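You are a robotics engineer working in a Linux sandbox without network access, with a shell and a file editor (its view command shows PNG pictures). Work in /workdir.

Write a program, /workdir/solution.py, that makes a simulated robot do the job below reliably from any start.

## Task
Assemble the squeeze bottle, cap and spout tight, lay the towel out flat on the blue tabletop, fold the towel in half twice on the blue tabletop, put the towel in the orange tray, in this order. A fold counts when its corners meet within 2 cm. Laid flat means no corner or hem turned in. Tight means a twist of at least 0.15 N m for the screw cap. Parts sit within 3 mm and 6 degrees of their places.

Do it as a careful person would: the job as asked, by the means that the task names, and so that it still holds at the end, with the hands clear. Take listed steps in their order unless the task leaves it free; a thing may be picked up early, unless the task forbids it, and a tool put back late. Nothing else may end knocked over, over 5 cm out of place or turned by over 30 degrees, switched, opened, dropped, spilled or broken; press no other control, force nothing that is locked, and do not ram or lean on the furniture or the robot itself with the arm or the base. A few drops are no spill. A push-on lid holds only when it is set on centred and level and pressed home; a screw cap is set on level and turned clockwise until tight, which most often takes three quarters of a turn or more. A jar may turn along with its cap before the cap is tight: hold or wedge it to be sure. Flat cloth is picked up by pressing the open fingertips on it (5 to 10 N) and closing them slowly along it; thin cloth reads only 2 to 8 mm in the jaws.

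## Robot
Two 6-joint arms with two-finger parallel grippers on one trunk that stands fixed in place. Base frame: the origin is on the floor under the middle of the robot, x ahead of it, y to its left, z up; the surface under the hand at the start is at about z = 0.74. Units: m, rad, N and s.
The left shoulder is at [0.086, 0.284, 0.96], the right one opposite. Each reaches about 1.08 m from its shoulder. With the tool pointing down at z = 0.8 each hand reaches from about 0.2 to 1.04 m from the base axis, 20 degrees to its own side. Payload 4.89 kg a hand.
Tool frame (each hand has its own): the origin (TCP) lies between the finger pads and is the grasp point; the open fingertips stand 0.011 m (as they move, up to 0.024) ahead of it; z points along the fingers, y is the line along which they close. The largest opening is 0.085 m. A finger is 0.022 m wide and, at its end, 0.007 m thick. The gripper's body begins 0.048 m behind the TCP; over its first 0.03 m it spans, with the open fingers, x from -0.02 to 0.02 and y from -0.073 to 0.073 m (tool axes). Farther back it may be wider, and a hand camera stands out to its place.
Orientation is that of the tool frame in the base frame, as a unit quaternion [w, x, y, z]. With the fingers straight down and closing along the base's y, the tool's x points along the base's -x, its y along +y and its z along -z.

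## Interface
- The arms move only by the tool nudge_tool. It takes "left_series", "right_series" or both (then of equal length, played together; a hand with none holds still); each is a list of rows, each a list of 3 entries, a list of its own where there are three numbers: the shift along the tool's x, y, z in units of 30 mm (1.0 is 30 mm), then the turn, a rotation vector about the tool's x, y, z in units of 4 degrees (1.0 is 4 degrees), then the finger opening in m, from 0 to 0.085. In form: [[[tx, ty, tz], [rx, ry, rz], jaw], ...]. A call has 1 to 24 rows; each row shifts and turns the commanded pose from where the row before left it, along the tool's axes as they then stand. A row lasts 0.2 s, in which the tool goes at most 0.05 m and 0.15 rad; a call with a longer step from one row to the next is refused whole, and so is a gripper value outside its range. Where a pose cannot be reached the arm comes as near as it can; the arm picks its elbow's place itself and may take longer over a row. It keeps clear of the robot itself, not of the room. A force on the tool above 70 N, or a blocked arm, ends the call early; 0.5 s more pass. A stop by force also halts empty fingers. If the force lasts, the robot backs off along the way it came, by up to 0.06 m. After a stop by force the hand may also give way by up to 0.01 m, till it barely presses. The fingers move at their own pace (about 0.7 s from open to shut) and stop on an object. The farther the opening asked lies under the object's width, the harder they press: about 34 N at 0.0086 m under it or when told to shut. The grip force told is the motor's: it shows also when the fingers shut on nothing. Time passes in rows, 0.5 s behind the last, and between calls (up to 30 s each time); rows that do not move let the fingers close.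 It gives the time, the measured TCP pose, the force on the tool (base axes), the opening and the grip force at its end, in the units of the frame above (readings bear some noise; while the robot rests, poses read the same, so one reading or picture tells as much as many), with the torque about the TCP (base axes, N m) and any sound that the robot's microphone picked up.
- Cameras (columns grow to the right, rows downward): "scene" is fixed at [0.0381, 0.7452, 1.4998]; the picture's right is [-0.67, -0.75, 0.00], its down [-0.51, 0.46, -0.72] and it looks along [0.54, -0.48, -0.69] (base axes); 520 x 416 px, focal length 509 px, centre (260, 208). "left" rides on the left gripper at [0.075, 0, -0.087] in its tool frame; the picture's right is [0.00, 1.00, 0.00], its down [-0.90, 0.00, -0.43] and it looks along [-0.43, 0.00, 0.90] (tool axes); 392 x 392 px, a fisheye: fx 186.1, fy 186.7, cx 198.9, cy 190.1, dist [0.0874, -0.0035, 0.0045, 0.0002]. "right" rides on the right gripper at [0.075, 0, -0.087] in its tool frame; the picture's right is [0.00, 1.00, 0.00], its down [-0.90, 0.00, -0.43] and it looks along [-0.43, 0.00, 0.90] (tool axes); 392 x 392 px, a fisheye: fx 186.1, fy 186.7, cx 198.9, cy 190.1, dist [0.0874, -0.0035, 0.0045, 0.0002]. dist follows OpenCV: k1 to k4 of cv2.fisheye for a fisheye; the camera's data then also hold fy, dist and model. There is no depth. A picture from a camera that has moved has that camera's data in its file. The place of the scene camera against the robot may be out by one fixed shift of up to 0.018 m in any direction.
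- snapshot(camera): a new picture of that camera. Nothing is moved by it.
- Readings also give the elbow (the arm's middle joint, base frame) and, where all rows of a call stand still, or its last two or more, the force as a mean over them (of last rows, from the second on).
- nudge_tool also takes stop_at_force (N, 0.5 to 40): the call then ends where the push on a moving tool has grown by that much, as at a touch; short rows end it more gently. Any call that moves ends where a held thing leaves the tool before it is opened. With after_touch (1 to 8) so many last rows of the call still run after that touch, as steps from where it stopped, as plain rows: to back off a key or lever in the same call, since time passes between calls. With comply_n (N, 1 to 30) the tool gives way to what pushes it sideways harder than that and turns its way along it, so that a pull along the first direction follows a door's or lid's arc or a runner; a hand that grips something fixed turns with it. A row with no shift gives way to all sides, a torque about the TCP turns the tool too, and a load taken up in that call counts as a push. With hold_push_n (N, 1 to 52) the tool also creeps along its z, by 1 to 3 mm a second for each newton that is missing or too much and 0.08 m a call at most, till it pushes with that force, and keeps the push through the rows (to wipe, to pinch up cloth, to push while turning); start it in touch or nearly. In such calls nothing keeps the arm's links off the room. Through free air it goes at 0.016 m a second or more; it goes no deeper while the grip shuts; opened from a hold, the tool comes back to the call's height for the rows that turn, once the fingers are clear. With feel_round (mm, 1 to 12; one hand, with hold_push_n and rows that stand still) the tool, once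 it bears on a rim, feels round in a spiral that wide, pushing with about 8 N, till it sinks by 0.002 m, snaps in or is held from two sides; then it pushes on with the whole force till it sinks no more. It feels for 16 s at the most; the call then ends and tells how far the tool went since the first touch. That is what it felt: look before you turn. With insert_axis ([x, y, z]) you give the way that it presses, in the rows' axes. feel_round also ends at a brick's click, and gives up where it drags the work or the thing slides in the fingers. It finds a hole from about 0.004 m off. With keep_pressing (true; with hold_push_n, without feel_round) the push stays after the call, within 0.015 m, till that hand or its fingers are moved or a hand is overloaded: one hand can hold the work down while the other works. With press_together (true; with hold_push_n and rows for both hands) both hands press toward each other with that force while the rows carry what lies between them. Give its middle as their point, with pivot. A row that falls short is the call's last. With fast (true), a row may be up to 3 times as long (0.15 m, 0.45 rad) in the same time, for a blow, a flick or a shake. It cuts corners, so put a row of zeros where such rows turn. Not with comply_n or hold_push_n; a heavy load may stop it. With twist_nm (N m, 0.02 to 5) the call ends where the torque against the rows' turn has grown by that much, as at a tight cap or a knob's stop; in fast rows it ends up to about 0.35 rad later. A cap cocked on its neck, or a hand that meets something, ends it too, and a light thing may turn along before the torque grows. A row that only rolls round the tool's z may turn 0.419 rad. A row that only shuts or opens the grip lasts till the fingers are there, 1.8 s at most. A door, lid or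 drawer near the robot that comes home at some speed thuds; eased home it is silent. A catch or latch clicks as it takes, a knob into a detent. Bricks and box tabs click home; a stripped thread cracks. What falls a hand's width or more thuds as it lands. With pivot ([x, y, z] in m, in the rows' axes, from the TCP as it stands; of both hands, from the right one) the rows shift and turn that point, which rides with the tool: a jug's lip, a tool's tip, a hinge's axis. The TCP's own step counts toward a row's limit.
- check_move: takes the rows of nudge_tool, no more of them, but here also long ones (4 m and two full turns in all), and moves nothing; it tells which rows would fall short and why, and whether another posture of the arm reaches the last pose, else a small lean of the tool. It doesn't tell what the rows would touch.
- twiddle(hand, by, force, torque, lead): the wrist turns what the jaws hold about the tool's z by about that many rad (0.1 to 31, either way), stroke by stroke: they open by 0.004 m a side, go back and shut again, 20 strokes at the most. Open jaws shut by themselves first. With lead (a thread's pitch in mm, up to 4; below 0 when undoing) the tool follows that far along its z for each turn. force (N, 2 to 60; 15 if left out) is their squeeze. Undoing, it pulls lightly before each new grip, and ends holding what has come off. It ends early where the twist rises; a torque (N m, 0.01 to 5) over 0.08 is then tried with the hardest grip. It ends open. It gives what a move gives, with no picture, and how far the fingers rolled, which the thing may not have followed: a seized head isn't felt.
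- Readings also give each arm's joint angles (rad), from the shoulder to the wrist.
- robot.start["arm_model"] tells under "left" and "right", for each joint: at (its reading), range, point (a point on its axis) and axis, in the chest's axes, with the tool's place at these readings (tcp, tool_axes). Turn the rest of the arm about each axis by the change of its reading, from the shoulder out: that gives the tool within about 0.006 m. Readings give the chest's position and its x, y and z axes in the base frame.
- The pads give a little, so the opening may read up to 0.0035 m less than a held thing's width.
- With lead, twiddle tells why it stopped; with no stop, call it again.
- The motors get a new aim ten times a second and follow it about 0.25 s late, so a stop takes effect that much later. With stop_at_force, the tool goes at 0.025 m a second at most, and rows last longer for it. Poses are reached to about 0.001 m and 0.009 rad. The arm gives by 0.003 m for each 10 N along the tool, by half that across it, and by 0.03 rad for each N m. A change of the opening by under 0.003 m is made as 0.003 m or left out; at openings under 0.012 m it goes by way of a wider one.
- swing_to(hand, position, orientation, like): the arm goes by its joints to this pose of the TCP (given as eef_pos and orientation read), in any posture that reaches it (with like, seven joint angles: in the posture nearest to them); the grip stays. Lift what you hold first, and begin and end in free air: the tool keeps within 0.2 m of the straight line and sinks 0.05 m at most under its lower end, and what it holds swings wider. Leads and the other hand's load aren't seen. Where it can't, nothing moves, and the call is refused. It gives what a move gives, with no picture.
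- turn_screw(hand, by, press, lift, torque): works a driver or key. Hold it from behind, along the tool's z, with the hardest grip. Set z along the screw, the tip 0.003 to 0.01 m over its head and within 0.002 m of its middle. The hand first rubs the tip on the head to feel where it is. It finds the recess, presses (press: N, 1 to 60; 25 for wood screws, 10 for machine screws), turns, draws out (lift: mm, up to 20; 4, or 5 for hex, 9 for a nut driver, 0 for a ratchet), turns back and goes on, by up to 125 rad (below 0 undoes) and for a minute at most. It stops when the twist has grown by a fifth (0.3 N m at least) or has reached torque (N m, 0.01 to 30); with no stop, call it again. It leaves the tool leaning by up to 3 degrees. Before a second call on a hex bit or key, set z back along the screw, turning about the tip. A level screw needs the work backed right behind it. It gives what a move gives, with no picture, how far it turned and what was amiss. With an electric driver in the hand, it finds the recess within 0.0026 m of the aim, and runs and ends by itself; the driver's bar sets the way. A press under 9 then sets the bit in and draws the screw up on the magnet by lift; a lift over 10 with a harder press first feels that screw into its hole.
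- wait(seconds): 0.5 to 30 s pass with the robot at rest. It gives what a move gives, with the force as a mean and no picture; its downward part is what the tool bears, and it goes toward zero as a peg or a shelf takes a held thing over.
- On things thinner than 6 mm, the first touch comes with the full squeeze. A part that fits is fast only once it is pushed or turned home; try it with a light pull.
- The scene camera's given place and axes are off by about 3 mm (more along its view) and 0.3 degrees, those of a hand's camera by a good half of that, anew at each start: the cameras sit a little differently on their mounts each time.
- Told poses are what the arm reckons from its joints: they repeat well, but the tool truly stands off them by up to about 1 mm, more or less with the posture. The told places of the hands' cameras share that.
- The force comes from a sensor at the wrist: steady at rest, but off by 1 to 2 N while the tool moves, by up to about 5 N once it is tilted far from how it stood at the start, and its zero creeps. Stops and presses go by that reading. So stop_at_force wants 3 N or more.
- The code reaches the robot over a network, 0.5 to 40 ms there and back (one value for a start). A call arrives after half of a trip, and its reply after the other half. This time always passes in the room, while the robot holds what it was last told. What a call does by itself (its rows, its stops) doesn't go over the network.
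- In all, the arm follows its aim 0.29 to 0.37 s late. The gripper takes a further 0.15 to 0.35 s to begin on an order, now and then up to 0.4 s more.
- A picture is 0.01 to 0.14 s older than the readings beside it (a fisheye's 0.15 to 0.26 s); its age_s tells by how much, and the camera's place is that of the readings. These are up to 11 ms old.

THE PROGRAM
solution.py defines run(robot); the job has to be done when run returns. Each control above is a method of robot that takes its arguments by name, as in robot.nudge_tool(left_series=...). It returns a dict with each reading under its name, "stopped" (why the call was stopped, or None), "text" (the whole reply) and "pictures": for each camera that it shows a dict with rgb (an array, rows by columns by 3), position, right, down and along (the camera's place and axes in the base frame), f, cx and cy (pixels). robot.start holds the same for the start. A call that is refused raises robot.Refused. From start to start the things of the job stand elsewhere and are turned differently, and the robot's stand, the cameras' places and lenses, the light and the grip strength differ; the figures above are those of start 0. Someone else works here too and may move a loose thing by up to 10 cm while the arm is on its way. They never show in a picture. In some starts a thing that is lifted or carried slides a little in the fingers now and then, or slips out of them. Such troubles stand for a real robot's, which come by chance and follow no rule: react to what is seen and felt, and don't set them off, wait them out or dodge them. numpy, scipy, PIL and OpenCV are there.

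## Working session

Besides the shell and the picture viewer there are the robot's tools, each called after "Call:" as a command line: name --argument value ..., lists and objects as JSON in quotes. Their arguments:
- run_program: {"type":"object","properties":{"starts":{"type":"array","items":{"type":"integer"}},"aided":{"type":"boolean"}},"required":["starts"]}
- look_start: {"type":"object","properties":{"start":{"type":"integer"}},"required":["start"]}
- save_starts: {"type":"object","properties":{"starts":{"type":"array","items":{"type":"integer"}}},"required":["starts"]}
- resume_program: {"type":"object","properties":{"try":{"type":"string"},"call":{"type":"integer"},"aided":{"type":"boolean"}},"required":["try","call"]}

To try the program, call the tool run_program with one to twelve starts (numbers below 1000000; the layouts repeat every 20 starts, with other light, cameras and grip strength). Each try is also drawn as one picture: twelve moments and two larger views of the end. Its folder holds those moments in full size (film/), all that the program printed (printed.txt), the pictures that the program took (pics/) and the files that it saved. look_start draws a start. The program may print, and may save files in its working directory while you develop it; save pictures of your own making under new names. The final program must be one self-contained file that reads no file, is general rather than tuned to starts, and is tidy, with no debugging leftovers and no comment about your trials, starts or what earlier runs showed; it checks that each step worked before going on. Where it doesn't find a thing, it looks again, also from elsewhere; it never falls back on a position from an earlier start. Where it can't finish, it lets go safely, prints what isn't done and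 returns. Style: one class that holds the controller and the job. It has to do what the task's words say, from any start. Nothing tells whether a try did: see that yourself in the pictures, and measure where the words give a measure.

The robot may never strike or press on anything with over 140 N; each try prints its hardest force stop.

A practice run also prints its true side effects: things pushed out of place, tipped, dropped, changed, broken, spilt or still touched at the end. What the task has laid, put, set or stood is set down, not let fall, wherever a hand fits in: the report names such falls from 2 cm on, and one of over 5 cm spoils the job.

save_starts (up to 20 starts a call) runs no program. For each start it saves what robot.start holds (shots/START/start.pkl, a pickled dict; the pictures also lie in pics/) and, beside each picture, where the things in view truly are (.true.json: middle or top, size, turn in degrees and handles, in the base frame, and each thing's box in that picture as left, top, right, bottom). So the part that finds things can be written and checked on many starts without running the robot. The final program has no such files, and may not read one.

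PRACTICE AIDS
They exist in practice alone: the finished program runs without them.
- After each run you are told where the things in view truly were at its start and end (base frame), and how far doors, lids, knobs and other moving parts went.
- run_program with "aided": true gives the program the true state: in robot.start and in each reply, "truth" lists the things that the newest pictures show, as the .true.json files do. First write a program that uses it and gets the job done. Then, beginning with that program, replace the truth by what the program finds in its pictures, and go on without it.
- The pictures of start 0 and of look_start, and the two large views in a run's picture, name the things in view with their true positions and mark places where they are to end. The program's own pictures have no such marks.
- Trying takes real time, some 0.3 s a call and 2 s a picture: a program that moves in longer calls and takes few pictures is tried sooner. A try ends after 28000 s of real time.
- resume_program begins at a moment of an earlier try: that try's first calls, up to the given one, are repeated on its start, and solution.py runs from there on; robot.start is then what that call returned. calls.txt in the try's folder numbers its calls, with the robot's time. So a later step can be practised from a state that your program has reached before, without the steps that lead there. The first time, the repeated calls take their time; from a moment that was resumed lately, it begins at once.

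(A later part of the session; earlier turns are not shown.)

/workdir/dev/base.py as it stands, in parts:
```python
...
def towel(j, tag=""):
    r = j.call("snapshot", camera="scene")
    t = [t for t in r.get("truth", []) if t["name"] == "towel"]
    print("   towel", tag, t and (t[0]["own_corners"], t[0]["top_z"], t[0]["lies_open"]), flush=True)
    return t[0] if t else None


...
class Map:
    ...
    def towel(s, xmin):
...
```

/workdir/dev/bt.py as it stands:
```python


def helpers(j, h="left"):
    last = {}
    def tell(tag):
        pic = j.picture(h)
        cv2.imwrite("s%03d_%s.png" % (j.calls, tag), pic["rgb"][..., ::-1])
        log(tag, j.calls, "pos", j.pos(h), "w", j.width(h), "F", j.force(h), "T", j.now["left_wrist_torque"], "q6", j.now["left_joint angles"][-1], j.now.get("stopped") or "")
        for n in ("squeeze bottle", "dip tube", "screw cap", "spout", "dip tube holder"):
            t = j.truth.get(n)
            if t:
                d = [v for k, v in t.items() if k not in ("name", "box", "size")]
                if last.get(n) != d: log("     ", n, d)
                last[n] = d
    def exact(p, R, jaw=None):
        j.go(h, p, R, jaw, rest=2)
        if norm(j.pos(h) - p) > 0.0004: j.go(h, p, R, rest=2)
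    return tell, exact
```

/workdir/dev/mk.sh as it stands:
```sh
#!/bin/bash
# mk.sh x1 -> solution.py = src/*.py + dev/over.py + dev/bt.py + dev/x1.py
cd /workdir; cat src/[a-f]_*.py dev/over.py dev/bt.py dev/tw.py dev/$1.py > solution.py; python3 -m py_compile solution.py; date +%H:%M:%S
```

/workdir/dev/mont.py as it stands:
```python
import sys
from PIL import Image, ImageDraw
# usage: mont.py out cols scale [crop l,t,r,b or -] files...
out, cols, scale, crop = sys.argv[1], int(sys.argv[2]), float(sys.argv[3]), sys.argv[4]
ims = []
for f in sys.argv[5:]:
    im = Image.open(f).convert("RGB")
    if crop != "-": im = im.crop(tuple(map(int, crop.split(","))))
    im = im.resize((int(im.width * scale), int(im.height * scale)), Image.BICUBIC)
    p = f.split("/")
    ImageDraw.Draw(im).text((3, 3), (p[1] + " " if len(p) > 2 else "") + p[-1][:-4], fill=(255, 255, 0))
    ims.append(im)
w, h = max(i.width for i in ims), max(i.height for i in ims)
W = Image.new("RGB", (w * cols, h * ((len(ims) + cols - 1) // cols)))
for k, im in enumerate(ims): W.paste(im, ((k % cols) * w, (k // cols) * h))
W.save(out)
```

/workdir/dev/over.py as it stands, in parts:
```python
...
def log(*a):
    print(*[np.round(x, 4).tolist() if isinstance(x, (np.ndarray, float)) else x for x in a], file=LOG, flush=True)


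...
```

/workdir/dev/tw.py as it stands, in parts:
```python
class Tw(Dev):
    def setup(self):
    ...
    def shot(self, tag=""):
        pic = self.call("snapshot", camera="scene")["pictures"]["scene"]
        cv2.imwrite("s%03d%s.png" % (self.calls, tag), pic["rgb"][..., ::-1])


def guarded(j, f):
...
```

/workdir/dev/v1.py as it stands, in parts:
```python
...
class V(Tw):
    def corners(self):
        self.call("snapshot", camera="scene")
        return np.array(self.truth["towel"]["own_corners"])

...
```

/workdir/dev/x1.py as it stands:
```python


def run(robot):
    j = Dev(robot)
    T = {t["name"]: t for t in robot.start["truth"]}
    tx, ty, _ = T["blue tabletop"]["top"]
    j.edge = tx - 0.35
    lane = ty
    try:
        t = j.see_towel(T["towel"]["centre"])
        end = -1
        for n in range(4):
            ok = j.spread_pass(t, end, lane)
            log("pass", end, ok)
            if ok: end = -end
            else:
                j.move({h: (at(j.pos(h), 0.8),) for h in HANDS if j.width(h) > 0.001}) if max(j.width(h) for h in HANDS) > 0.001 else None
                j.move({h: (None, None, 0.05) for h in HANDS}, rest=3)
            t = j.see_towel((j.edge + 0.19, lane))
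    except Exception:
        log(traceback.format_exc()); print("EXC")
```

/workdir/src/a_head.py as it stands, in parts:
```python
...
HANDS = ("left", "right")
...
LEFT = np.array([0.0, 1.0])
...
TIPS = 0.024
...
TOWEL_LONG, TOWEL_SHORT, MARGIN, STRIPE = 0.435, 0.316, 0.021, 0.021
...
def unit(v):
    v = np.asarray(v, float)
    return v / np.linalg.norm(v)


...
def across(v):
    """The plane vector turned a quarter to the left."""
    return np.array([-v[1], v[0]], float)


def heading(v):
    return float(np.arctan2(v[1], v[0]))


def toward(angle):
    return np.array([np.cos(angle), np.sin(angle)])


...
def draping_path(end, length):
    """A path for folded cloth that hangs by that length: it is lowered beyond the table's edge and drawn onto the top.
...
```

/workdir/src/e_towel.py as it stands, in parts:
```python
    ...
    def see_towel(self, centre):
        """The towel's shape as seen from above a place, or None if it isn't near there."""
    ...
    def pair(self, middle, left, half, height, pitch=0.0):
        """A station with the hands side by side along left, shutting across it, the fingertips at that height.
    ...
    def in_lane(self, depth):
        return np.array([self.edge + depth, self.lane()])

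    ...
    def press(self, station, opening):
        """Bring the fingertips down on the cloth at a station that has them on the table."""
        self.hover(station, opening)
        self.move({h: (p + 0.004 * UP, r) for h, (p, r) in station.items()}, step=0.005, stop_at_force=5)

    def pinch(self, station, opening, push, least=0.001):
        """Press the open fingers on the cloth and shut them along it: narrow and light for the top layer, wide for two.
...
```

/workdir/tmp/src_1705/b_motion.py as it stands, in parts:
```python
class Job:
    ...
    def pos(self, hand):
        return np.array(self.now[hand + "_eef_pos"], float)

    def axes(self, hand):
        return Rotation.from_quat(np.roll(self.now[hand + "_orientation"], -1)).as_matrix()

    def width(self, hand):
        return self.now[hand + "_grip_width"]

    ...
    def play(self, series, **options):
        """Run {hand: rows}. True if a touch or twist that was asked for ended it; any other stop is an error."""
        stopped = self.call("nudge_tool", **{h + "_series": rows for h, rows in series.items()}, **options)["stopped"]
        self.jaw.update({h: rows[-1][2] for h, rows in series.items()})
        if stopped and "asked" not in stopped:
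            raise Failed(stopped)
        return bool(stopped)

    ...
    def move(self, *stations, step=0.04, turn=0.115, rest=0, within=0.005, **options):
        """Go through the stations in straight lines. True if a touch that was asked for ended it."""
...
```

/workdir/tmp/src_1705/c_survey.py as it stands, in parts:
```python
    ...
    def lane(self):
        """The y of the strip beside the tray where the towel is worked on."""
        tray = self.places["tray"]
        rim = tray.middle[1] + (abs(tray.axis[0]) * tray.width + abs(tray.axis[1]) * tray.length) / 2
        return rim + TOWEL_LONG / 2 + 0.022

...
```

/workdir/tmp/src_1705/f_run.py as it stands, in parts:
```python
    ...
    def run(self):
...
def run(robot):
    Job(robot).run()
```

```bash
cd /workdir && awk '$1>=522' runs/060_start351/trace.txt | sed 's/ (the readings are.*//' | cut -c1-380; python3 - <<'E'
import re, glob, subprocess
files = []
for s, cs in ((344, (300, 452)), (345, (195, 338)), (346, (251,)), (347, (281,)), (351, (216, 324, 507)), (352, (261,)), (341, (246,))):
    files += ["runs/060_start%d/m%03d.png" % (s, c) for c in cs]
L = open("runs/060_start357/log.txt").read()
files += ["runs/060_start357/m%03d.png" % int(re.search(r"see (\d+) t \d+ \S+ \S+ \[43, 49", L).group(1))]
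subprocess.run(["python3", "dev/mont.py", "tmp/m.png", "4", "0.9", "130,60,500,410"] + files)
E
```

```text
523 nudge_tool t=1412.6 {} | l [0.4805, 0.168, 0.7875] F[-0.4, -0.3, -0.9] T[0.02, -0.04, 0.03] w0.0348 | r [0.4817, 0.0402, 0.7894] F[1.1, 2.0, -0.2] T[-0.27, 0.18, 0.01] w0.0357 []
524 wait t=1413.6 {'seconds': 0.5} | l [0.4805, 0.1678, 0.7876] F[-0.4, -0.6, -0.8] T[0.06, -0.05, 0.04] w0.0348 | r [0.4818, 0.0402, 0.7896] F[0.9, 2.0, -0.6] T[-0.27, 0.15, 0.01] w0.0357 []
525 nudge_tool t=1414.6 {} | l [0.4827, 0.1676, 0.7885] F[-0.6, -0.4, -1.0] T[0.02, -0.08, 0.03] w0.0348 | r [0.4823, 0.0392, 0.7885] F[1.0, 1.2, -0.9] T[-0.16, 0.16, 0.01] w0.0357 []
526 nudge_tool t=1416.2 {'stop_at_force': 5} | l [0.4822, 0.1661, 0.7683] F[0.1, -0.5, -1.0] T[0.04, 0.04, 0.02] w0.0348 | r [0.482, 0.039, 0.7681] F[0.8, 1.9, -0.3] T[-0.26, 0.14, 0.0] w0.0357 []
527 nudge_tool t=1423.1 {'hold_push_n': 3} | l [0.4827, 0.1655, 0.7664] F[-0.5, -0.4, 2.8] T[0.05, 0.0, 0.03] w0.0020 | r [0.4826, 0.0395, 0.767] F[2.2, 1.7, 3.6] T[-0.15, 0.19, 0.02] w0.0000 []
528 nudge_tool t=1428.3 {'hold_push_n': 7} | r [0.4826, 0.0399, 0.7668] F[-0.3, 1.0, 7.0] T[-0.28, 0.28, 0.02] w0.0000 []
529 nudge_tool t=1440.0 {'hold_push_n': 11} | r [0.4823, 0.0405, 0.7666] F[-2.0, 2.5, 13.6] T[-0.29, 0.37, 0.03] w0.0000 []
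530 nudge_tool t=1442.7 {} | l [0.482, 0.1652, 0.7648] F[-0.6, -0.2, -0.8] T[0.0, -0.08, 0.03] w0.0505 | r [0.4821, 0.0404, 0.7666] F[1.4, 1.3, -0.8] T[-0.17, 0.24, 0.03] w0.0505 []
531 nudge_tool t=1443.9 {} | l [0.4812, 0.1844, 0.7886] F[0.0, -18.2, -1.5] T[-0.4, -0.02, -0.51] w0.0505 | r [0.4808, 0.023, 0.7897] F[2.1, 19.3, -0.9] T[0.17, 0.33, 0.61] w0.0505 ['stopped in row 3 (left hand): the force on the tool passed its limit at 109 N
532 nudge_tool t=1445.0 {} | l [0.4788, 0.1891, 0.8025] F[1.6, -17.1, -1.5] T[-0.46, 0.15, -0.53] w0.0508 | r [0.4786, 0.0205, 0.8052] F[3.2, 19.3, -2.3] T[0.14, 0.42, 0.64] w0.0508 ['stopped in row 3 (left hand): the force on the tool passed its limit at 116 N
533 nudge_tool t=1446.1 {} | l [0.4737, 0.1917, 0.8212] F[-1.6, -20.3, 0.6] T[-0.22, -0.16, -0.5] w0.0508 | r [0.472, 0.0175, 0.8259] F[0.1, 19.5, -1.7] T[0.28, 0.1, 0.57] w0.0508 ['stopped in row 3 (left hand): the force on the tool passed its limit at 112 N
534 nudge_tool t=1447.2 {} | l [0.4718, 0.1942, 0.8354] F[-1.1, -17.1, -0.2] T[-0.4, -0.12, -0.44] w0.0508 | r [0.47, 0.0149, 0.841] F[2.4, 18.3, -1.7] T[0.16, 0.35, 0.63] w0.0508 ['stopped in row 3 (left hand): the force on the tool passed its limit at 80 N
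535 nudge_tool t=1448.3 {} | l [0.4688, 0.1976, 0.8495] F[-0.4, -16.4, 0.2] T[-0.4, -0.03, -0.48] w0.0508 | r [0.4654, 0.0121, 0.8564] F[2.5, 18.2, -1.7] T[0.11, 0.35, 0.68] w0.0508 ['stopped in row 3 (left hand): the force on the tool passed its limit at 80 N
536 nudge_tool t=1449.3 {} | l [0.4664, 0.2072, 0.863] F[-0.6, 0.0, -1.6] T[-0.1, -0.05, 0.06] w0.0505 | r [0.4634, 0.0038, 0.8707] F[1.9, 2.0, -0.9] T[-0.2, 0.25, 0.13] w0.0505 ['stopped in row 3 (right hand): the force on the tool passed its limit at 81 N
537 nudge_tool t=1450.4 {} | l [0.4662, 0.2064, 0.91] F[-0.6, -1.6, -1.8] T[0.07, -0.03, 0.05] w0.0505 | r [0.4625, 0.004, 0.9103] F[1.5, 2.1, -1.3] T[-0.2, 0.24, 0.08] w0.0505 []
538 nudge_tool t=1454.8 {} | l [0.4007, 0.5199, 1.0398] F[-0.1, -0.6, -1.2] T[0.06, 0.0, 0.02] w0.0853 | r [0.6657, 0.0905, 1.0191] F[1.5, 1.0, -0.9] T[-0.14, 0.23, -0.03] w0.0853 []
```

View /workdir/tmp/m.png

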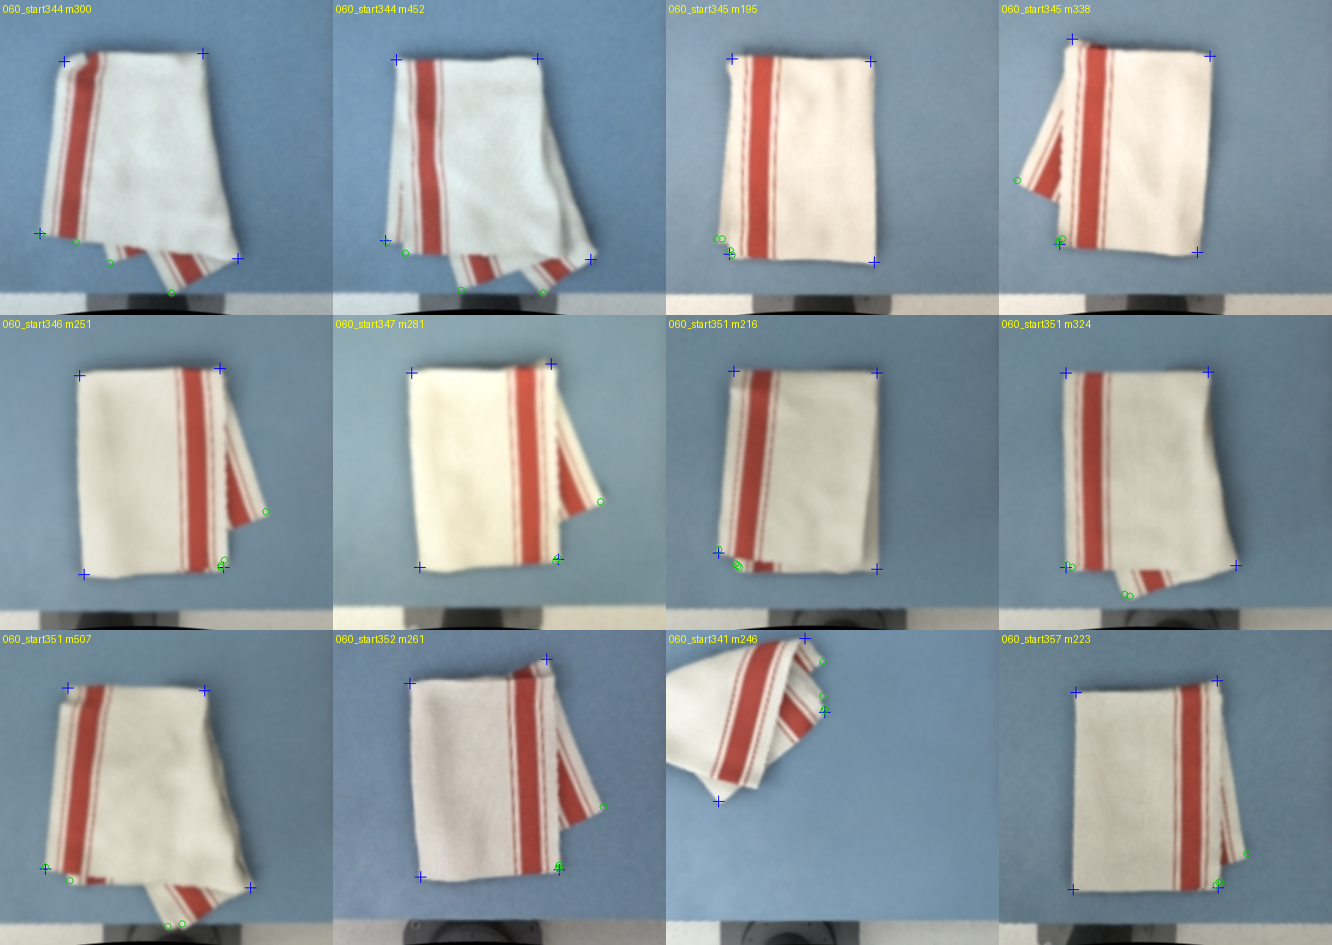

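```bash
cd /workdir && python3 - <<'E'
import re, glob, pickle, numpy as np
for run in ("055", "060", "057"):
  for d in sorted(glob.glob("runs/%s_start*" % run)):
    L = open(d + "/log.txt").read().split("\n")
    for i, l in enumerate(L):
        m = re.match(r"\s+(\d+) folds 1 (\S+) (\S+)", l)
        if not m: continue
        p = pickle.load(open(d + "/p%03d.pkl" % int(m.group(1)), "rb")); t = p["truth"]["towel"]; c = np.array(t["own_corners"])
        out = []
        for s in (-1, 1):
            q = c[np.sign(c[:, 1] - c[:, 1].mean()) == s]; q = q[np.argsort(q[:, 2])]
            out.append(((q[0] - q[1]) * 1000).round().astype(int).tolist())
        nxt = next((x for x in L[i:] if x.startswith("see")), None)
        g = eval(re.search(r"\[[^\]]*\]", nxt).group(0)) if nxt else []
        print(d[5:], "low-top", out, "depth", m.group(2), "top", t["top_z"], "hem x %.3f" % (c[:, 0].mean() - p["edge"]), "->", max(g) if len(g) == 6 else 99)
E
```

```text
055_start300 low-top [[10, -16, -8], [11, 10, -3]] depth 0.1616 top 0.756 hem x 0.096 -> 25
055_start300 low-top [[7, -6, 0], [6, 0, -5]] depth 0.164 top 0.757 hem x 0.091 -> 10
055_start303 low-top [[5, 1, -2], [-8, 13, -11]] depth 0.1685 top 0.755 hem x 0.091 -> 11
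055_start303 low-top [[6, 2, -4], [0, 5, -13]] depth 0.1657 top 0.754 hem x 0.089 -> 11
055_start306 low-top [[4, 2, -1], [6, 4, -2]] depth 0.1653 top 0.756 hem x 0.088 -> 30
055_start306 low-top [[-10, -17, -11], [2, -1, -2]] depth 0.1655 top 0.757 hem x 0.092 -> 9
055_start308 low-top [[5, -4, -1], [5, 0, -13]] depth 0.1646 top 0.755 hem x 0.088 -> 9
055_start309 low-top [[4, 3, -1], [6, 3, 0]] depth 0.1647 top 0.755 hem x 0.087 -> 9
055_start310 low-top [[2, 1, -2], [4, 0, -1]] depth 0.1663 top 0.753 hem x 0.085 -> 7
055_start313 low-top [[2, 2, -2], [5, 1, 0]] depth 0.168 top 0.754 hem x 0.090 -> 99
055_start313 low-top [[-7, -15, -27], [19, -15, -2]] depth 0.1662 top 0.768 hem x 0.093 -> 25
055_start314 low-top [[3, 0, -7], [9, 3, 0]] depth 0.165 top 0.756 hem x 0.088 -> 11
055_start315 low-top [[4, 1, -1], [6, 7, -4]] depth 0.164 top 0.755 hem x 0.088 -> 11
055_start317 low-top [[5, 0, -7], [7, 3, -3]] depth 0.1661 top 0.762 hem x 0.086 -> 14
055_start318 low-top [[6, 1, -2], [4, 2, -1]] depth 0.164 top 0.754 hem x 0.087 -> 13
060_start341 low-top [[0, 1, -1], [-1, 3, -2]] depth 0.1656 top 0.747 hem x 0.081 -> 55
060_start341 low-top [[-2, -7, -15], [-2, 0, -5]] depth 0.1646 top 0.756 hem x 0.084 -> 11
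060_start342 low-top [[-1, 3, -1], [3, 4, -1]] depth 0.1655 top 0.749 hem x 0.083 -> 14
060_start344 low-top [[-17, 3, -1], [-3, -2, -1]] depth 0.1676 top 0.755 hem x 0.088 -> 99
060_start344 low-top [[-3, -4, -2], [-2, -2, -3]] depth 0.1642 top 0.75 hem x 0.084 -> 99
060_start345 low-top [[-2, 1, -2], [-2, 3, -2]] depth 0.1666 top 0.747 hem x 0.083 -> 25
060_start345 low-top [[-5, -4, -14], [-4, 1, -2]] depth 0.1665 top 0.759 hem x 0.084 -> 83
060_start345 low-top [[-2, 0, -1], [-3, 7, -1]] depth 0.1655 top 0.759 hem x 0.084 -> 13
060_start346 low-top [[1, 3, -2], [0, 4, -2]] depth 0.1675 top 0.747 hem x 0.083 -> 80
060_start346 low-top [[0, -3, -13], [-3, 0, -3]] depth 0.169 top 0.754 hem x 0.084 -> 6
060_start347 low-top [[-2, 2, -1], [-1, 2, -2]] depth 0.1656 top 0.749 hem x 0.084 -> 83
060_start347 low-top [[-1, -4, -10], [-5, -1, -3]] depth 0.166 top 0.751 hem x 0.084 -> 7
060_start351 low-top [[0, -2, -5], [-1, 2, -1]] depth 0.1653 top 0.763 hem x 0.083 -> 31
060_start351 low-top [[-1, -2, -2], [-4, 2, -11]] depth 0.1669 top 0.752 hem x 0.081 -> 78
060_start351 low-top [[-3, 3, -7], [-3, 3, -8]] depth 0.1662 top 0.753 hem x 0.084 -> 99
060_start352 low-top [[-1, 1, -2], [-1, 3, -2]] depth 0.1643 top 0.747 hem x 0.081 -> 85
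060_start353 low-top [[-1, -3, -3], [-1, -2, -2]] depth 0.1652 top 0.76 hem x 0.081 -> 17
060_start353 low-top [[2, -1, -4], [-2, -2, -1]] depth 0.165 top 0.748 hem x 0.083 -> 10
060_start356 low-top [[1, 3, -1], [-1, 4, -3]] depth 0.1633 top 0.748 hem x 0.083 -> 21
060_start356 low-top [[-3, -2, -11], [0, 0, -6]] depth 0.1639 top 0.752 hem x 0.084 -> 18
060_start357 low-top [[-1, 0, -4], [-1, 0, -2]] depth 0.1647 top 0.747 hem x 0.082 -> 49
060_start357 low-top [[1, -5, 0], [-4, -2, -2]] depth 0.165 top 0.752 hem x 0.086 -> 14
060_start357 low-top [[-1, 3, -2], [-1, 2, -2]] depth 0.1651 top 0.749 hem x 0.083 -> 67
060_start359 low-top [[-3, -6, -2], [-3, -2, -2]] depth 0.1656 top 0.749 hem x 0.082 -> 18
060_start359 low-top [[-1, -3, -11], [-1, 4, -2]] depth 0.1665 top 0.753 hem x 0.084 -> 8
057_start322 low-top [[-1, 2, -2], [-2, 1, -2]] depth 0.1643 top 0.747 hem x 0.082 -> 98
057_start328 low-top [[-1, 0, -1], [-1, 5, -13]] depth 0.1636 top 0.754 hem x 0.081 -> 6
057_start333 low-top [[-1, -4, -5], [-2, -3, -5]] depth 0.1659 top 0.749 hem x 0.082 -> 84
057_start338 low-top [[-2, 1, -2], [1, 1, -1]] depth 0.166 top 0.748 hem x 0.081 -> 28
```

```bash
cd /workdir && cat > dev/v2.py <<'E'


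import os
RUN = int(os.path.basename(os.getcwd()).split("_")[0])


class V(Tw):
    def report(self, tag):
        self.shot(tag)
        c = np.array(self.truth["towel"]["own_corners"])
        tips = np.mean([self.pos(h) + TIPS * self.axes(h)[:, 2] for h in HANDS], axis=0)
        left = unit((self.pos("left") - self.pos("right"))[:2])
        d = c - tips
        print(tag, " ".join("[%d %d %d]" % (1000 * x[:2] @ -across(left), 1000 * x[:2] @ left, 1000 * x[2]) for x in d), "w", self.width("left"), self.width("right"))

    def fold_across(self, towel):
        half, length, sense = 0.059, TOWEL_LONG / 2 - 0.022, 1 if self.lane() < 0.01 else -1
        middle = np.mean(list(towel.corners.values()), axis=0) + 0.004 * towel.far
        lines = [toward(np.pi / 2 + a) for a in np.linspace(heading(towel.far) - sense * np.pi / 2, 0.0, 7)]
        self.move(self.pair(middle, LEFT, 0.2, 0.15), self.pair(middle, lines[0], 0.1, 0.12))
        self.pinch(self.pair(middle, lines[0], half, 0.0), 0.048, 9, least=0.003)
        self.report("pinch")
        st = [self.pair(p, line, half, length + 0.04) for p, line in zip(np.linspace(middle, self.in_lane(0.04), 7), lines)]
        self.move(self.pair(middle, lines[0], half, 0.15), step=0.015)
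        self.report("half")
        self.move(st[0], step=0.015, rest=2)
        self.report("up")
        self.move(*st[1:], step=0.015, turn=0.08)
        path = draping_path(0.24, length)
        stations = [self.pair(self.in_lane(depth) + aside * LEFT, LEFT, half, height, pitch) for depth, aside, height, pitch in path]
        self.move(stations[0], step=0.025, rest=4)
        self.report("back")
        for k, s in enumerate(stations[1:]):
            self.move(s, step=0.014)
            self.report("s%d" % k)


def run(robot):
    j = V(robot); j.setup()
    def f():
        j.fold_across(j.see_towel(j.in_lane(0.18)))
    guarded(j, f)
    print(open("log.txt").read()[-200:] if "EXC" in open("log.txt").read() else "")
E
sh dev/mk.sh v2
```

```text
17:51:50
```

Call:
resume_program --try "057_start322" --call 78 --aided true

```text
start 322: the program ran to its end; ended at 276 s after 30 calls; force stops 0; side effects: wu cloth is still touched; picture: runs/061_start322/film.png
truly, at the start (base frame, m): squeeze bottle middle [0.644, 0.335, 0.804], turned -56.0 degrees; dip tube middle [0.761, 0.293, 0.806], turned -125.0 degrees; screw cap middle [0.47, 0.34, 0.752], turned -121.0 degrees; spout middle [0.727, 0.251, 0.806], turned -125.0 degrees; towel middle [0.616, 0.037, 0.759], its own corners [[0.534, 0.012, 0.741], [0.553, -0.058, 0.752], [0.684, 0.139, 0.741], [0.577, 0.173, 0.741]], 29% lying open; blue tabletop top [0.72, 0.0, 0.74], turned 90.0 degrees; tray top [0.61, -0.365, 0.744], turned -90.0 degrees; dip tube holder middle [0.747, 0.273, 0.765], turned -125.0 degrees; orange tray middle [0.61, -0.365, 0.757], turned -90.0 degrees; lens tissues carton middle [0.84, 0.59, 0.757], turned -93.0 degrees; squeeze bottle leaflet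 middle [0.941, 0.162, 0.873], turned -89.0 degrees
truly, at the end (base frame, m): squeeze bottle middle [0.644, 0.335, 0.804], turned -56.0 degrees; dip tube middle [0.761, 0.293, 0.806], turned -125.0 degrees; screw cap middle [0.47, 0.34, 0.752], turned -121.0 degrees; towel middle [0.504, -0.02, 0.745], its own corners [[0.403, -0.094, 0.741], [0.397, -0.088, 0.741], [0.398, -0.088, 0.743], [0.401, -0.093, 0.746]], 25% lying open; blue tabletop top [0.72, 0.0, 0.74], turned 90.0 degrees; tray top [0.61, -0.365, 0.744], turned -90.0 degrees; dip tube holder middle [0.747, 0.273, 0.765], turned -125.0 degrees; orange tray middle [0.61, -0.365, 0.757], turned -90.0 degrees; squeeze bottle leaflet middle [0.941, 0.162, 0.873], turned -89.0 degrees; washed small beaker middle [0.978, -0.17, 0.776], turned -99.0 degrees; washed small beaker middle [0.99, -0.1, 0.776], turned -110.0 degrees; washed medium beaker middle [0.99, -0.26, 0.787], turned -88.0 degrees
pinch [198 -80 1] [196 -81 0] [-197 -82 -2] [-196 -80 0] w 0.0035 0.0035
half [92 -89 -145] [90 -89 -147] [-86 -90 -149] [-84 -88 -147] w 0.0035 0.0035
up [6 -78 -201] [10 -71 -207] [-5 -70 -210] [-11 -78 -198] w 0.0035 0.0035
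back [-6 -77 -201] [-2 -69 -208] [-18 -69 -210] [-23 -81 -198] w 0.0035 0.0032
s0 [4 -77 -202] [8 -69 -208] [-5 -68 -210] [-11 -80 -199] w 0.0035 0.0032
s1 [4 -75 -203] [8 -68 -209] [-5 -66 -210] [-10 -80 -198] w 0.0035 0.0032
s2 [-46 -82 -178] [-44 -74 -184] [-54 -72 -185] [-60 -84 -172] w 0.0035 0.0032
s3 [-161 -85 -63] [-162 -78 -65] [-170 -78 -62] [-175 -84 -54] w 0.0035 0.0032
s4 [-196 -81 -14] [-202 -75 -14] [-201 -75 -12] [-198 -80 -9] w 0.0035 0.0032
```

```bash
cd /workdir && python3 - <<'E'
s = open("dev/v2.py").read()
s = s.replace('''        self.pinch(self.pair(middle, lines[0], half, 0.0), 0.048, 9, least=0.003)
''', '''        self.press(self.pair(middle, lines[0], half, 0.0), 0.048)
        soft = [0.006, 0.005, 0.007][(RUN - 62) % 3]
        jaws = [0.048] * 5 + [*np.linspace(0.048, soft, 9)] + [soft] * 3
        self.play({h: [[[0, 0, 0], [0, 0, 0], float(w)] for w in jaws] for h in HANDS}, hold_push_n=9)
''')
s = s.replace('''"w", self.width("left"), self.width("right"))''', '''"w", self.width("left"), self.width("right"), self.now["left_finger_force"], self.now["right_finger_force"])''')
s = s.replace('''        self.move(self.pair(middle, lines[0], half, 0.15), step=0.015)
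        self.report("half")
''', '').replace('''        for k, s in enumerate(stations[1:]):
            self.move(s, step=0.014)
            self.report("s%d" % k)
''', '''        self.move(*stations[1:], step=0.014)
        self.report("end")
''')
open("dev/v2.py", "w").write(s)
E
sh dev/mk.sh v2
```

```text
17:57:01
```

Call:
resume_program --try "057_start322" --call 78 --aided true

```text
start 322: the program ran to its end; ended at 231 s after 10 calls; force stops 0; side effects: none; picture: runs/062_start322/film.png
truly, at the start (base frame, m): squeeze bottle middle [0.644, 0.335, 0.804], turned -56.0 degrees; dip tube middle [0.761, 0.293, 0.806], turned -125.0 degrees; screw cap middle [0.47, 0.34, 0.752], turned -121.0 degrees; spout middle [0.727, 0.251, 0.806], turned -125.0 degrees; towel middle [0.616, 0.037, 0.759], its own corners [[0.534, 0.012, 0.741], [0.553, -0.058, 0.752], [0.684, 0.139, 0.741], [0.577, 0.173, 0.741]], 29% lying open; blue tabletop top [0.72, 0.0, 0.74], turned 90.0 degrees; tray top [0.61, -0.365, 0.744], turned -90.0 degrees; dip tube holder middle [0.747, 0.273, 0.765], turned -125.0 degrees; orange tray middle [0.61, -0.365, 0.757], turned -90.0 degrees; lens tissues carton middle [0.84, 0.59, 0.757], turned -93.0 degrees; squeeze bottle leaflet middle [0.941, 0.162, 0.873], turned -89.0 degrees
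truly, at the end (base frame, m): squeeze bottle middle [0.644, 0.335, 0.804], turned -56.0 degrees; dip tube middle [0.761, 0.293, 0.806], turned -125.0 degrees; screw cap middle [0.47, 0.34, 0.752], turned -121.0 degrees; spout middle [0.727, 0.251, 0.806], turned -125.0 degrees; towel middle [0.515, -0.012, 0.744], its own corners [[0.43, -0.201, 0.741], [0.448, -0.211, 0.745], [0.454, 0.188, 0.741], [0.454, 0.183, 0.743]], 46% lying open; blue tabletop top [0.72, 0.0, 0.74], turned 90.0 degrees; tray top [0.61, -0.365, 0.744], turned -90.0 degrees; dip tube holder middle [0.747, 0.273, 0.765], turned -125.0 degrees; orange tray middle [0.61, -0.365, 0.757], turned -90.0 degrees; squeeze bottle leaflet middle [0.941, 0.162, 0.873], turned -89.0 degrees; washed small beaker middle [0.99, -0.1, 0.776], turned -110.0 degrees; washed small beaker middle [0.978, -0.17, 0.776], turned -99.0 degrees
pinch [203 -71 1] [202 -71 0] [-204 -77 -2] [-199 -77 0] w 0.0076 0.0073 3.2 2.9
 0.743]
EXC RuntimeError: stopped in row 7 (left hand): the held thing left the tool; the commanded pose is now the measured one ['guarded:1712', 'f:1766', 'fold_across:1752', 'move:635', 'play:622']
```

```bash
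cd /workdir; grep -n "out of reach" -B3 runs/060_start359/log.txt | cut -c1-120 | head -20; awk '$1>=286 && $1<=292' runs/060_start359/trace.txt | cut -c1-250;  awk '$1>=325 && $1<=331' runs/060_start351/trace.txt | cut -c1-450
```

```text
77-   276 folds 1 0.1656 0.4501 0.962 0.0084
78-  sense 1
79-   281 pinched [0.0032, 0.0032]
80:   289 mishap a pose is out of reach
--
121-   423 folds 1 0.1665 0.4483 0.953 0.0092
122-  sense 1
123-   428 pinched [0.0044, 0.0036]
124:   436 mishap a pose is out of reach
286 nudge_tool t=778.8 {} | l [0.5514, -0.0486, 0.7935] F[1.1, -0.2, 1.4] T[-0.07, 0.0, -0.01] w0.0028 | r [0.5514, -0.1729, 0.7942] F[-0.3, 0.4, 1.2] T[-0.05, -0.14, -0.09] w0.0028 []
287 nudge_tool t=781.9 {} | l [0.7129, -0.0498, 0.7759] F[1.6, -1.7, 1.5] T[0.01, 0.03, -0.09] w0.0028 | r [0.7127, -0.1745, 0.7756] F[0.2, 1.4, 1.3] T[-0.09, -0.1, -0.06] w0.0028 []
288 nudge_tool t=783.2 {} | l [0.7228, -0.0487, 0.7755] F[0.9, 0.0, 0.4] T[-0.06, 0.07, -0.01] w0.0340 | r [0.7303, -0.1746, 0.7755] F[0.4, 0.5, 1.2] T[-0.11, -0.1, -0.03] w0.0340 ['left hand out of reach, approached as far as the arm can: row 3 (row
289 nudge_tool t=784.5 {} | l [0.7203, -0.0476, 0.8158] F[2.1, -0.3, 0.3] T[0.0, 0.21, -0.05] w0.0300 | r [0.7303, -0.1744, 0.8353] F[1.2, 0.1, 1.5] T[-0.07, 0.0, -0.06] w0.0300 ['left hand out of reach, approached as far as the arm can: row 3 (row 3
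290 nudge_tool t=785.8 {} | l [0.7178, 0.0128, 0.8443] F[1.3, 0.4, 0.5] T[-0.09, 0.09, -0.03] w0.0300 | r [0.7327, -0.234, 0.8645] F[0.4, 0.5, 1.1] T[-0.12, -0.07, -0.03] w0.0300 []
291 nudge_tool t=787.1 {} | l [0.7185, 0.0132, 0.9102] F[1.4, 0.0, 0.7] T[-0.05, 0.09, -0.03] w0.0300 | r [0.7328, -0.2343, 0.9103] F[0.5, -0.2, 1.1] T[-0.03, -0.07, -0.09] w0.0300 []
292 nudge_tool t=791.2 {} | l [0.3992, 0.5192, 1.0384] F[0.6, -0.4, -0.5] T[0.04, 0.1, 0.0] w0.0852 | r [0.713, -0.1126, 1.0207] F[0.3, -0.1, -0.2] T[0.0, 0.03, -0.03] w0.0852 []
325 nudge_tool t=846.0 {} | l [0.6092, 0.2005, 1.0417] F[0.0, 0.1, -1.1] T[-0.03, 0.0, 0.02] w0.0351 | r [0.5083, 0.1381, 1.0197] F[1.7, 1.8, 0.0] T[-0.24, 0.24, -0.02] w0.0348 []
326 nudge_tool t=847.0 {} | l [0.6194, 0.1836, 1.0411] F[0.0, -0.3, -0.6] T[0.03, 0.0, 0.01] w0.0351 | r [0.494, 0.1424, 1.0205] F[2.0, 1.0, 0.1] T[-0.14, 0.29, -0.02] w0.0348 ['left hand out of reach, approached as far as the arm can: row 2 (row 2: the arm would meet the other arm; short by 0.012 m and 0.087 rad)']
327 wait t=848.0 {'seconds': 0.5} | l [0.6194, 0.1837, 1.0413] F[0.0, -0.4, -1.1] T[0.04, 0.01, 0.01] w0.0351 | r [0.494, 0.1426, 1.0203] F[2.1, 1.3, 0.1] T[-0.18, 0.3, -0.03] w0.0348 []
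328 nudge_tool t=849.3 {} | l [0.6542, 0.2328, 1.0719] F[-0.3, -0.8, -1.1] T[0.1, -0.05, 0.01] w0.0351 | r [0.4587, 0.0935, 1.0503] F[1.3, 2.3, 0.1] T[-0.33, 0.2, -0.05] w0.0348 []
329 nudge_tool t=854.7 {} | l [0.4111, 0.5084, 1.0431] F[0.2, -0.7, -0.8] T[0.11, 0.01, 0.03] w0.0853 | r [0.658, 0.0907, 1.0211] F[1.0, 1.5, -0.1] T[-0.22, 0.14, 0.01] w0.0853 []
330 nudge_tool t=855.8 {} | l [0.3996, 0.5202, 1.0393] F[-0.1, -0.4, -1.0] T[0.05, -0.02, 0.03] w0.0853 | r [0.6659, 0.0902, 1.02] F[0.8, 1.6, 0.4] T[-0.23, 0.12, -0.02] w0.0853 []
```

```bash
cd /workdir && sed -i 's/soft = \[0.006, 0.005, 0.007\]\[(RUN - 62) % 3\]/soft = [0.003, 0.0015, 0.004][(RUN - 63) % 3]; print("soft", soft)/' dev/v2.py && sh dev/mk.sh v2
```

```text
17:58:18
```

Call:
resume_program --try "057_start322" --call 78 --aided true

```text
start 322: the program ran to its end; ended at 252 s after 19 calls; force stops 0; side effects: wu cloth is still touched; picture: runs/063_start322/film.png
truly, at the start (base frame, m): squeeze bottle middle [0.644, 0.335, 0.804], turned -56.0 degrees; dip tube middle [0.761, 0.293, 0.806], turned -125.0 degrees; screw cap middle [0.47, 0.34, 0.752], turned -121.0 degrees; spout middle [0.727, 0.251, 0.806], turned -125.0 degrees; towel middle [0.616, 0.037, 0.759], its own corners [[0.534, 0.012, 0.741], [0.553, -0.058, 0.752], [0.684, 0.139, 0.741], [0.577, 0.173, 0.741]], 29% lying open; blue tabletop top [0.72, 0.0, 0.74], turned 90.0 degrees; tray top [0.61, -0.365, 0.744], turned -90.0 degrees; dip tube holder middle [0.747, 0.273, 0.765], turned -125.0 degrees; orange tray middle [0.61, -0.365, 0.757], turned -90.0 degrees; lens tissues carton middle [0.84, 0.59, 0.757], turned -93.0 degrees; squeeze bottle leaflet middle [0.941, 0.162, 0.873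], turned -89.0 degrees
truly, at the end (base frame, m): squeeze bottle middle [0.644, 0.335, 0.804], turned -56.0 degrees; dip tube middle [0.761, 0.293, 0.806], turned -125.0 degrees; screw cap middle [0.47, 0.34, 0.752], turned -121.0 degrees; towel middle [0.502, -0.025, 0.745], its own corners [[0.408, -0.11, 0.741], [0.392, -0.091, 0.741], [0.394, -0.093, 0.742], [0.408, -0.104, 0.747]], 26% lying open; blue tabletop top [0.72, 0.0, 0.74], turned 90.0 degrees; tray top [0.61, -0.365, 0.744], turned -90.0 degrees; dip tube holder middle [0.747, 0.273, 0.765], turned -125.0 degrees; orange tray middle [0.61, -0.365, 0.757], turned -90.0 degrees; squeeze bottle leaflet middle [0.941, 0.162, 0.873], turned -89.0 degrees; washed small beaker middle [0.978, -0.17, 0.776], turned -99.0 degrees; washed small beaker middle [0.99, -0.1, 0.776], turned -110.0 degrees; washed medium beaker middle [0.99, -0.26, 0.787], turned -88.0 degrees
soft 0.003
pinch [197 -81 1] [195 -81 0] [-199 -83 -2] [-195 -83 0] w 0.0057 0.0051 9.4 6.8
up [-10 -96 -185] [11 -71 -209] [-6 -71 -212] [-10 -88 -193] w 0.0051 0.0043 7.8 4.5
back [-10 -87 -193] [7 -63 -213] [-10 -67 -215] [-13 -85 -196] w 0.0043 0.0041 5.6 3.3
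end [-191 -97 -15] [-207 -78 -15] [-205 -80 -14] [-191 -91 -9] w 0.0043 0.0035 5.3 3.1
```

Call:
resume_program --try "057_start322" --call 78 --aided true

```text
start 322: the program ran to its end; ended at 257 s after 19 calls; force stops 0; side effects: wu cloth is still touched; picture: runs/064_start322/film.png
truly, at the start (base frame, m): squeeze bottle middle [0.644, 0.335, 0.804], turned -56.0 degrees; dip tube middle [0.761, 0.293, 0.806], turned -125.0 degrees; screw cap middle [0.47, 0.34, 0.752], turned -121.0 degrees; spout middle [0.727, 0.251, 0.806], turned -125.0 degrees; towel middle [0.616, 0.037, 0.759], its own corners [[0.534, 0.012, 0.741], [0.553, -0.058, 0.752], [0.684, 0.139, 0.741], [0.577, 0.173, 0.741]], 29% lying open; blue tabletop top [0.72, 0.0, 0.74], turned 90.0 degrees; tray top [0.61, -0.365, 0.744], turned -90.0 degrees; dip tube holder middle [0.747, 0.273, 0.765], turned -125.0 degrees; orange tray middle [0.61, -0.365, 0.757], turned -90.0 degrees; lens tissues carton middle [0.84, 0.59, 0.757], turned -93.0 degrees; squeeze bottle leaflet middle [0.941, 0.162, 0.873], turned -89.0 degrees
truly, at the end (base frame, m): squeeze bottle middle [0.644, 0.335, 0.804], turned -56.0 degrees; dip tube middle [0.761, 0.293, 0.806], turned -125.0 degrees; screw cap middle [0.47, 0.34, 0.752], turned -121.0 degrees; towel middle [0.504, -0.024, 0.746], its own corners [[0.412, -0.113, 0.741], [0.396, -0.097, 0.741], [0.396, -0.088, 0.743], [0.409, -0.098, 0.747]], 25% lying open; blue tabletop top [0.72, 0.0, 0.74], turned 90.0 degrees; tray top [0.61, -0.365, 0.744], turned -90.0 degrees; dip tube holder middle [0.747, 0.273, 0.765], turned -125.0 degrees; orange tray middle [0.61, -0.365, 0.757], turned -90.0 degrees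; squeeze bottle leaflet middle [0.941, 0.162, 0.873], turned -89.0 degrees; washed small beaker middle [0.978, -0.17, 0.776], turned -99.0 degrees; washed small beaker middle [0.99, -0.1, 0.776], turned -110.0 degrees; washed medium beaker middle [0.99, -0.26, 0.787], turned -88.0 degrees
soft 0.0015
pinch [196 -79 1] [194 -80 0] [-200 -77 -2] [-196 -76 0] w 0.0024 0.0084 17.2 3.8
up [3 -92 -186] [19 -71 -208] [0 -72 -210] [-4 -84 -192] w 0.0024 0.0035 16.9 25.0
back [0 -92 -189] [12 -70 -210] [-9 -73 -211] [-12 -86 -193] w 0.0024 0.0032 16.3 24.5
end [-187 -99 -14] [-203 -83 -14] [-203 -74 -12] [-190 -84 -8] w 0.0019 0.0032 26.6 24.2
```

```bash
cd /workdir
python3 - <<'E'
import re, glob, subprocess
files = []
for d in sorted(glob.glob("runs/055_start*") + glob.glob("runs/060_start*")):
    L = open(d + "/log.txt").read().split("\n")
    for i, l in enumerate(L):
        if " scooped " in l:
            prev = next(x for x in L[i::-1] if x.startswith("see")); nxt = next((x for x in L[i:] if x.startswith("see")), None)
            g = eval(re.search(r"\[[^\]]*\]", nxt).group(0))
            w = l.split()[-1], L[i + 1].split()[-1]
            print(d[5:], re.search(r"\[[^\]]*\]", prev).group(0), w, g, nxt.split("]", 1)[1][:90])
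            if len(g) < 6 or max(g) > 16: files += [d + "/m%03d.png" % int(x.split()[1]) for x in (prev, nxt)]
print(len(files))
subprocess.run(["python3", "dev/mont.py", "tmp/m.png", "4", "0.9", "130,40,500,410"] + files)
E
```

```text
055_start300 [6, 5, 10, 4, 8, 4] ('0.0061', '0.0035') [4, 5, 3, 7, 4, 4]  [[0, 1, -4], [0, -1, -1], [-2, 1, 1], [1, -1, 3]]
055_start303 [10, 9, 7, 11, 9, 2] ('0.0067', '0.0035') [41, 43, 11, 47, 14, 5]  [[14, 29, -4], [-3, -6, 8], [-6, -9, -2], [-7, -13, -4]]
055_start303 [7, 8, 7, 10, 11, 4] ('0.0067', '0.004') [9, 7, 5, 11, 5, 4]  [[0, 5, 3], [-1, -4, 1], [0, 0, -2], [0, -3, -4]]
055_start306 [30, 26, 17, 19, 21, 9] ('0.0021', '0.0021') [31, 26, 17, 19, 21, 9]  [[16, -9, -1], [-3, 15, -1], [-9, -1, -1], [-2, -5, 4]]
055_start306 [5, 8, 4, 9, 5, 2] ('0.0044', '0.004') [59, 58, 2, 59, 6, 4]  [[43, -1, 10], [-15, -2, -1], [-14, 0, -2], [-14, 2, -5]]
055_start308 [4, 6, 6, 9, 7, 5] ('0.0068', '0.0037') [4, 6, 7, 5, 5, 4]  [[0, 3, 1], [2, 0, 3], [0, 0, -4], [0, -2, -1]]
055_start309 [5, 4, 3, 7, 9, 8] ('0.0079', '0.0035') [4, 5, 2, 4, 4, 3]  [[1, 1, 2], [-1, -2, 1], [-2, -1, -1], [1, 1, -2]]
055_start310 [5, 5, 3, 7, 7, 4] ('0.0065', '0.004') [3, 4, 1, 5, 3, 2]  [[-1, 1, 2], [1, -1, 0], [1, -1, -1], [-1, 0, -3]]
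055_start313 [24, 5, 25, 7, 25, 2] ('0.0044', '0.0039') [21, 5, 22, 7, 21, 2]  [[-5, -3, 3], [9, 13, 0], [-3, -5, -1], [-2, -5, -3]]
055_start314 [9, 11, 2, 10, 9, 9] ('0.0065', '0.0031') [10, 13, 3, 10, 9, 9]  [[1, 4, 7], [-3, -3, 0], [-2, -4, -3], [4, 3, -3]]
055_start314 [10, 13, 3, 10, 9, 9] ('0.0065', '0.0037') [5, 8, 3, 9, 4, 2]  [[0, 2, 5], [0, 1, 0], [1, -2, -2], [0, -1, -4]]
055_start315 [8, 11, 5, 11, 9, 5] ('0.0044', '0.004') [3, 13, 10, 15, 12, 2]  [[4, -6, -3], [2, -4, -2], [-3, 4, 3], [-3, 6, 4]]
055_start318 [4, 13, 9, 9, 6, 5] ('0.0076', '0.0036') [12, 10, 4, 9, 6, 3]  [[3, -7, -2], [-2, 5, -1], [-2, 2, 1], [0, 1, 3]]
060_start341 [4, 8, 11, 3, 6, 7] ('0.0064', '0.0039') [5, 10, 13, 3, 5, 8]  [[-1, -2, -1], [0, 0, -5], [1, 1, 8], [-1, 1, 0]]
060_start342 [3, 6, 5, 12, 14, 11] ('0.004', '0.0036') [2, 5, 4, 6, 5, 1]  [[1, -1, -3], [0, 1, -2], [-1, 0, 2], [-1, 0, 3]]
060_start345 [3, 13, 11, 13, 12, 5] ('0.0099', '0.0096') [52, 48, 82, 80]  [0.751, 0.764, 0.741, 0.761]
060_start346 [4, 4, 4, 6, 6, 2] ('0.004', '0.0036') [3, 5, 3, 6, 4, 2]  [[-1, 2, 2], [-2, 0, 0], [1, -1, -1], [1, 0, -3]]
060_start347 [6, 5, 5, 7, 6, 2] ('0.0076', '0.004') [20, 22, 4, 23, 6, 2]  [[12, -10, 3], [-4, 1, 1], [-4, 4, -2], [-4, 6, -3]]
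060_start353 [7, 5, 10, 4, 9, 2] ('0.0076', '0.004') [2, 12, 14, 6, 8, 13]  [[-2, 1, -2], [-3, 0, -4], [8, -4, 3], [-4, 2, 4]]
060_start356 [21, 13, 8, 6, 17, 10] ('0.0051', '0.0043') [49, 44, 7, 45, 8, 7]  [[24, 25, -3], [-9, -11, 5], [-9, -5, 2], [-7, -9, -3]]
060_start356 [14, 9, 18, 3, 14, 6] ('0.0082', '0.0039') [14, 6, 20, 2, 15, 5]  [[-2, 0, -2], [3, -3, 11], [-1, 1, -8], [-1, 1, -3]]
060_start359 [6, 7, 4, 8, 6, 3] ('0.0064', '0.0036') [2, 4, 4, 6, 5, 3]  [[0, -1, -3], [-1, 1, -2], [-1, -1, 1], [1, 0, 3]]
16
```

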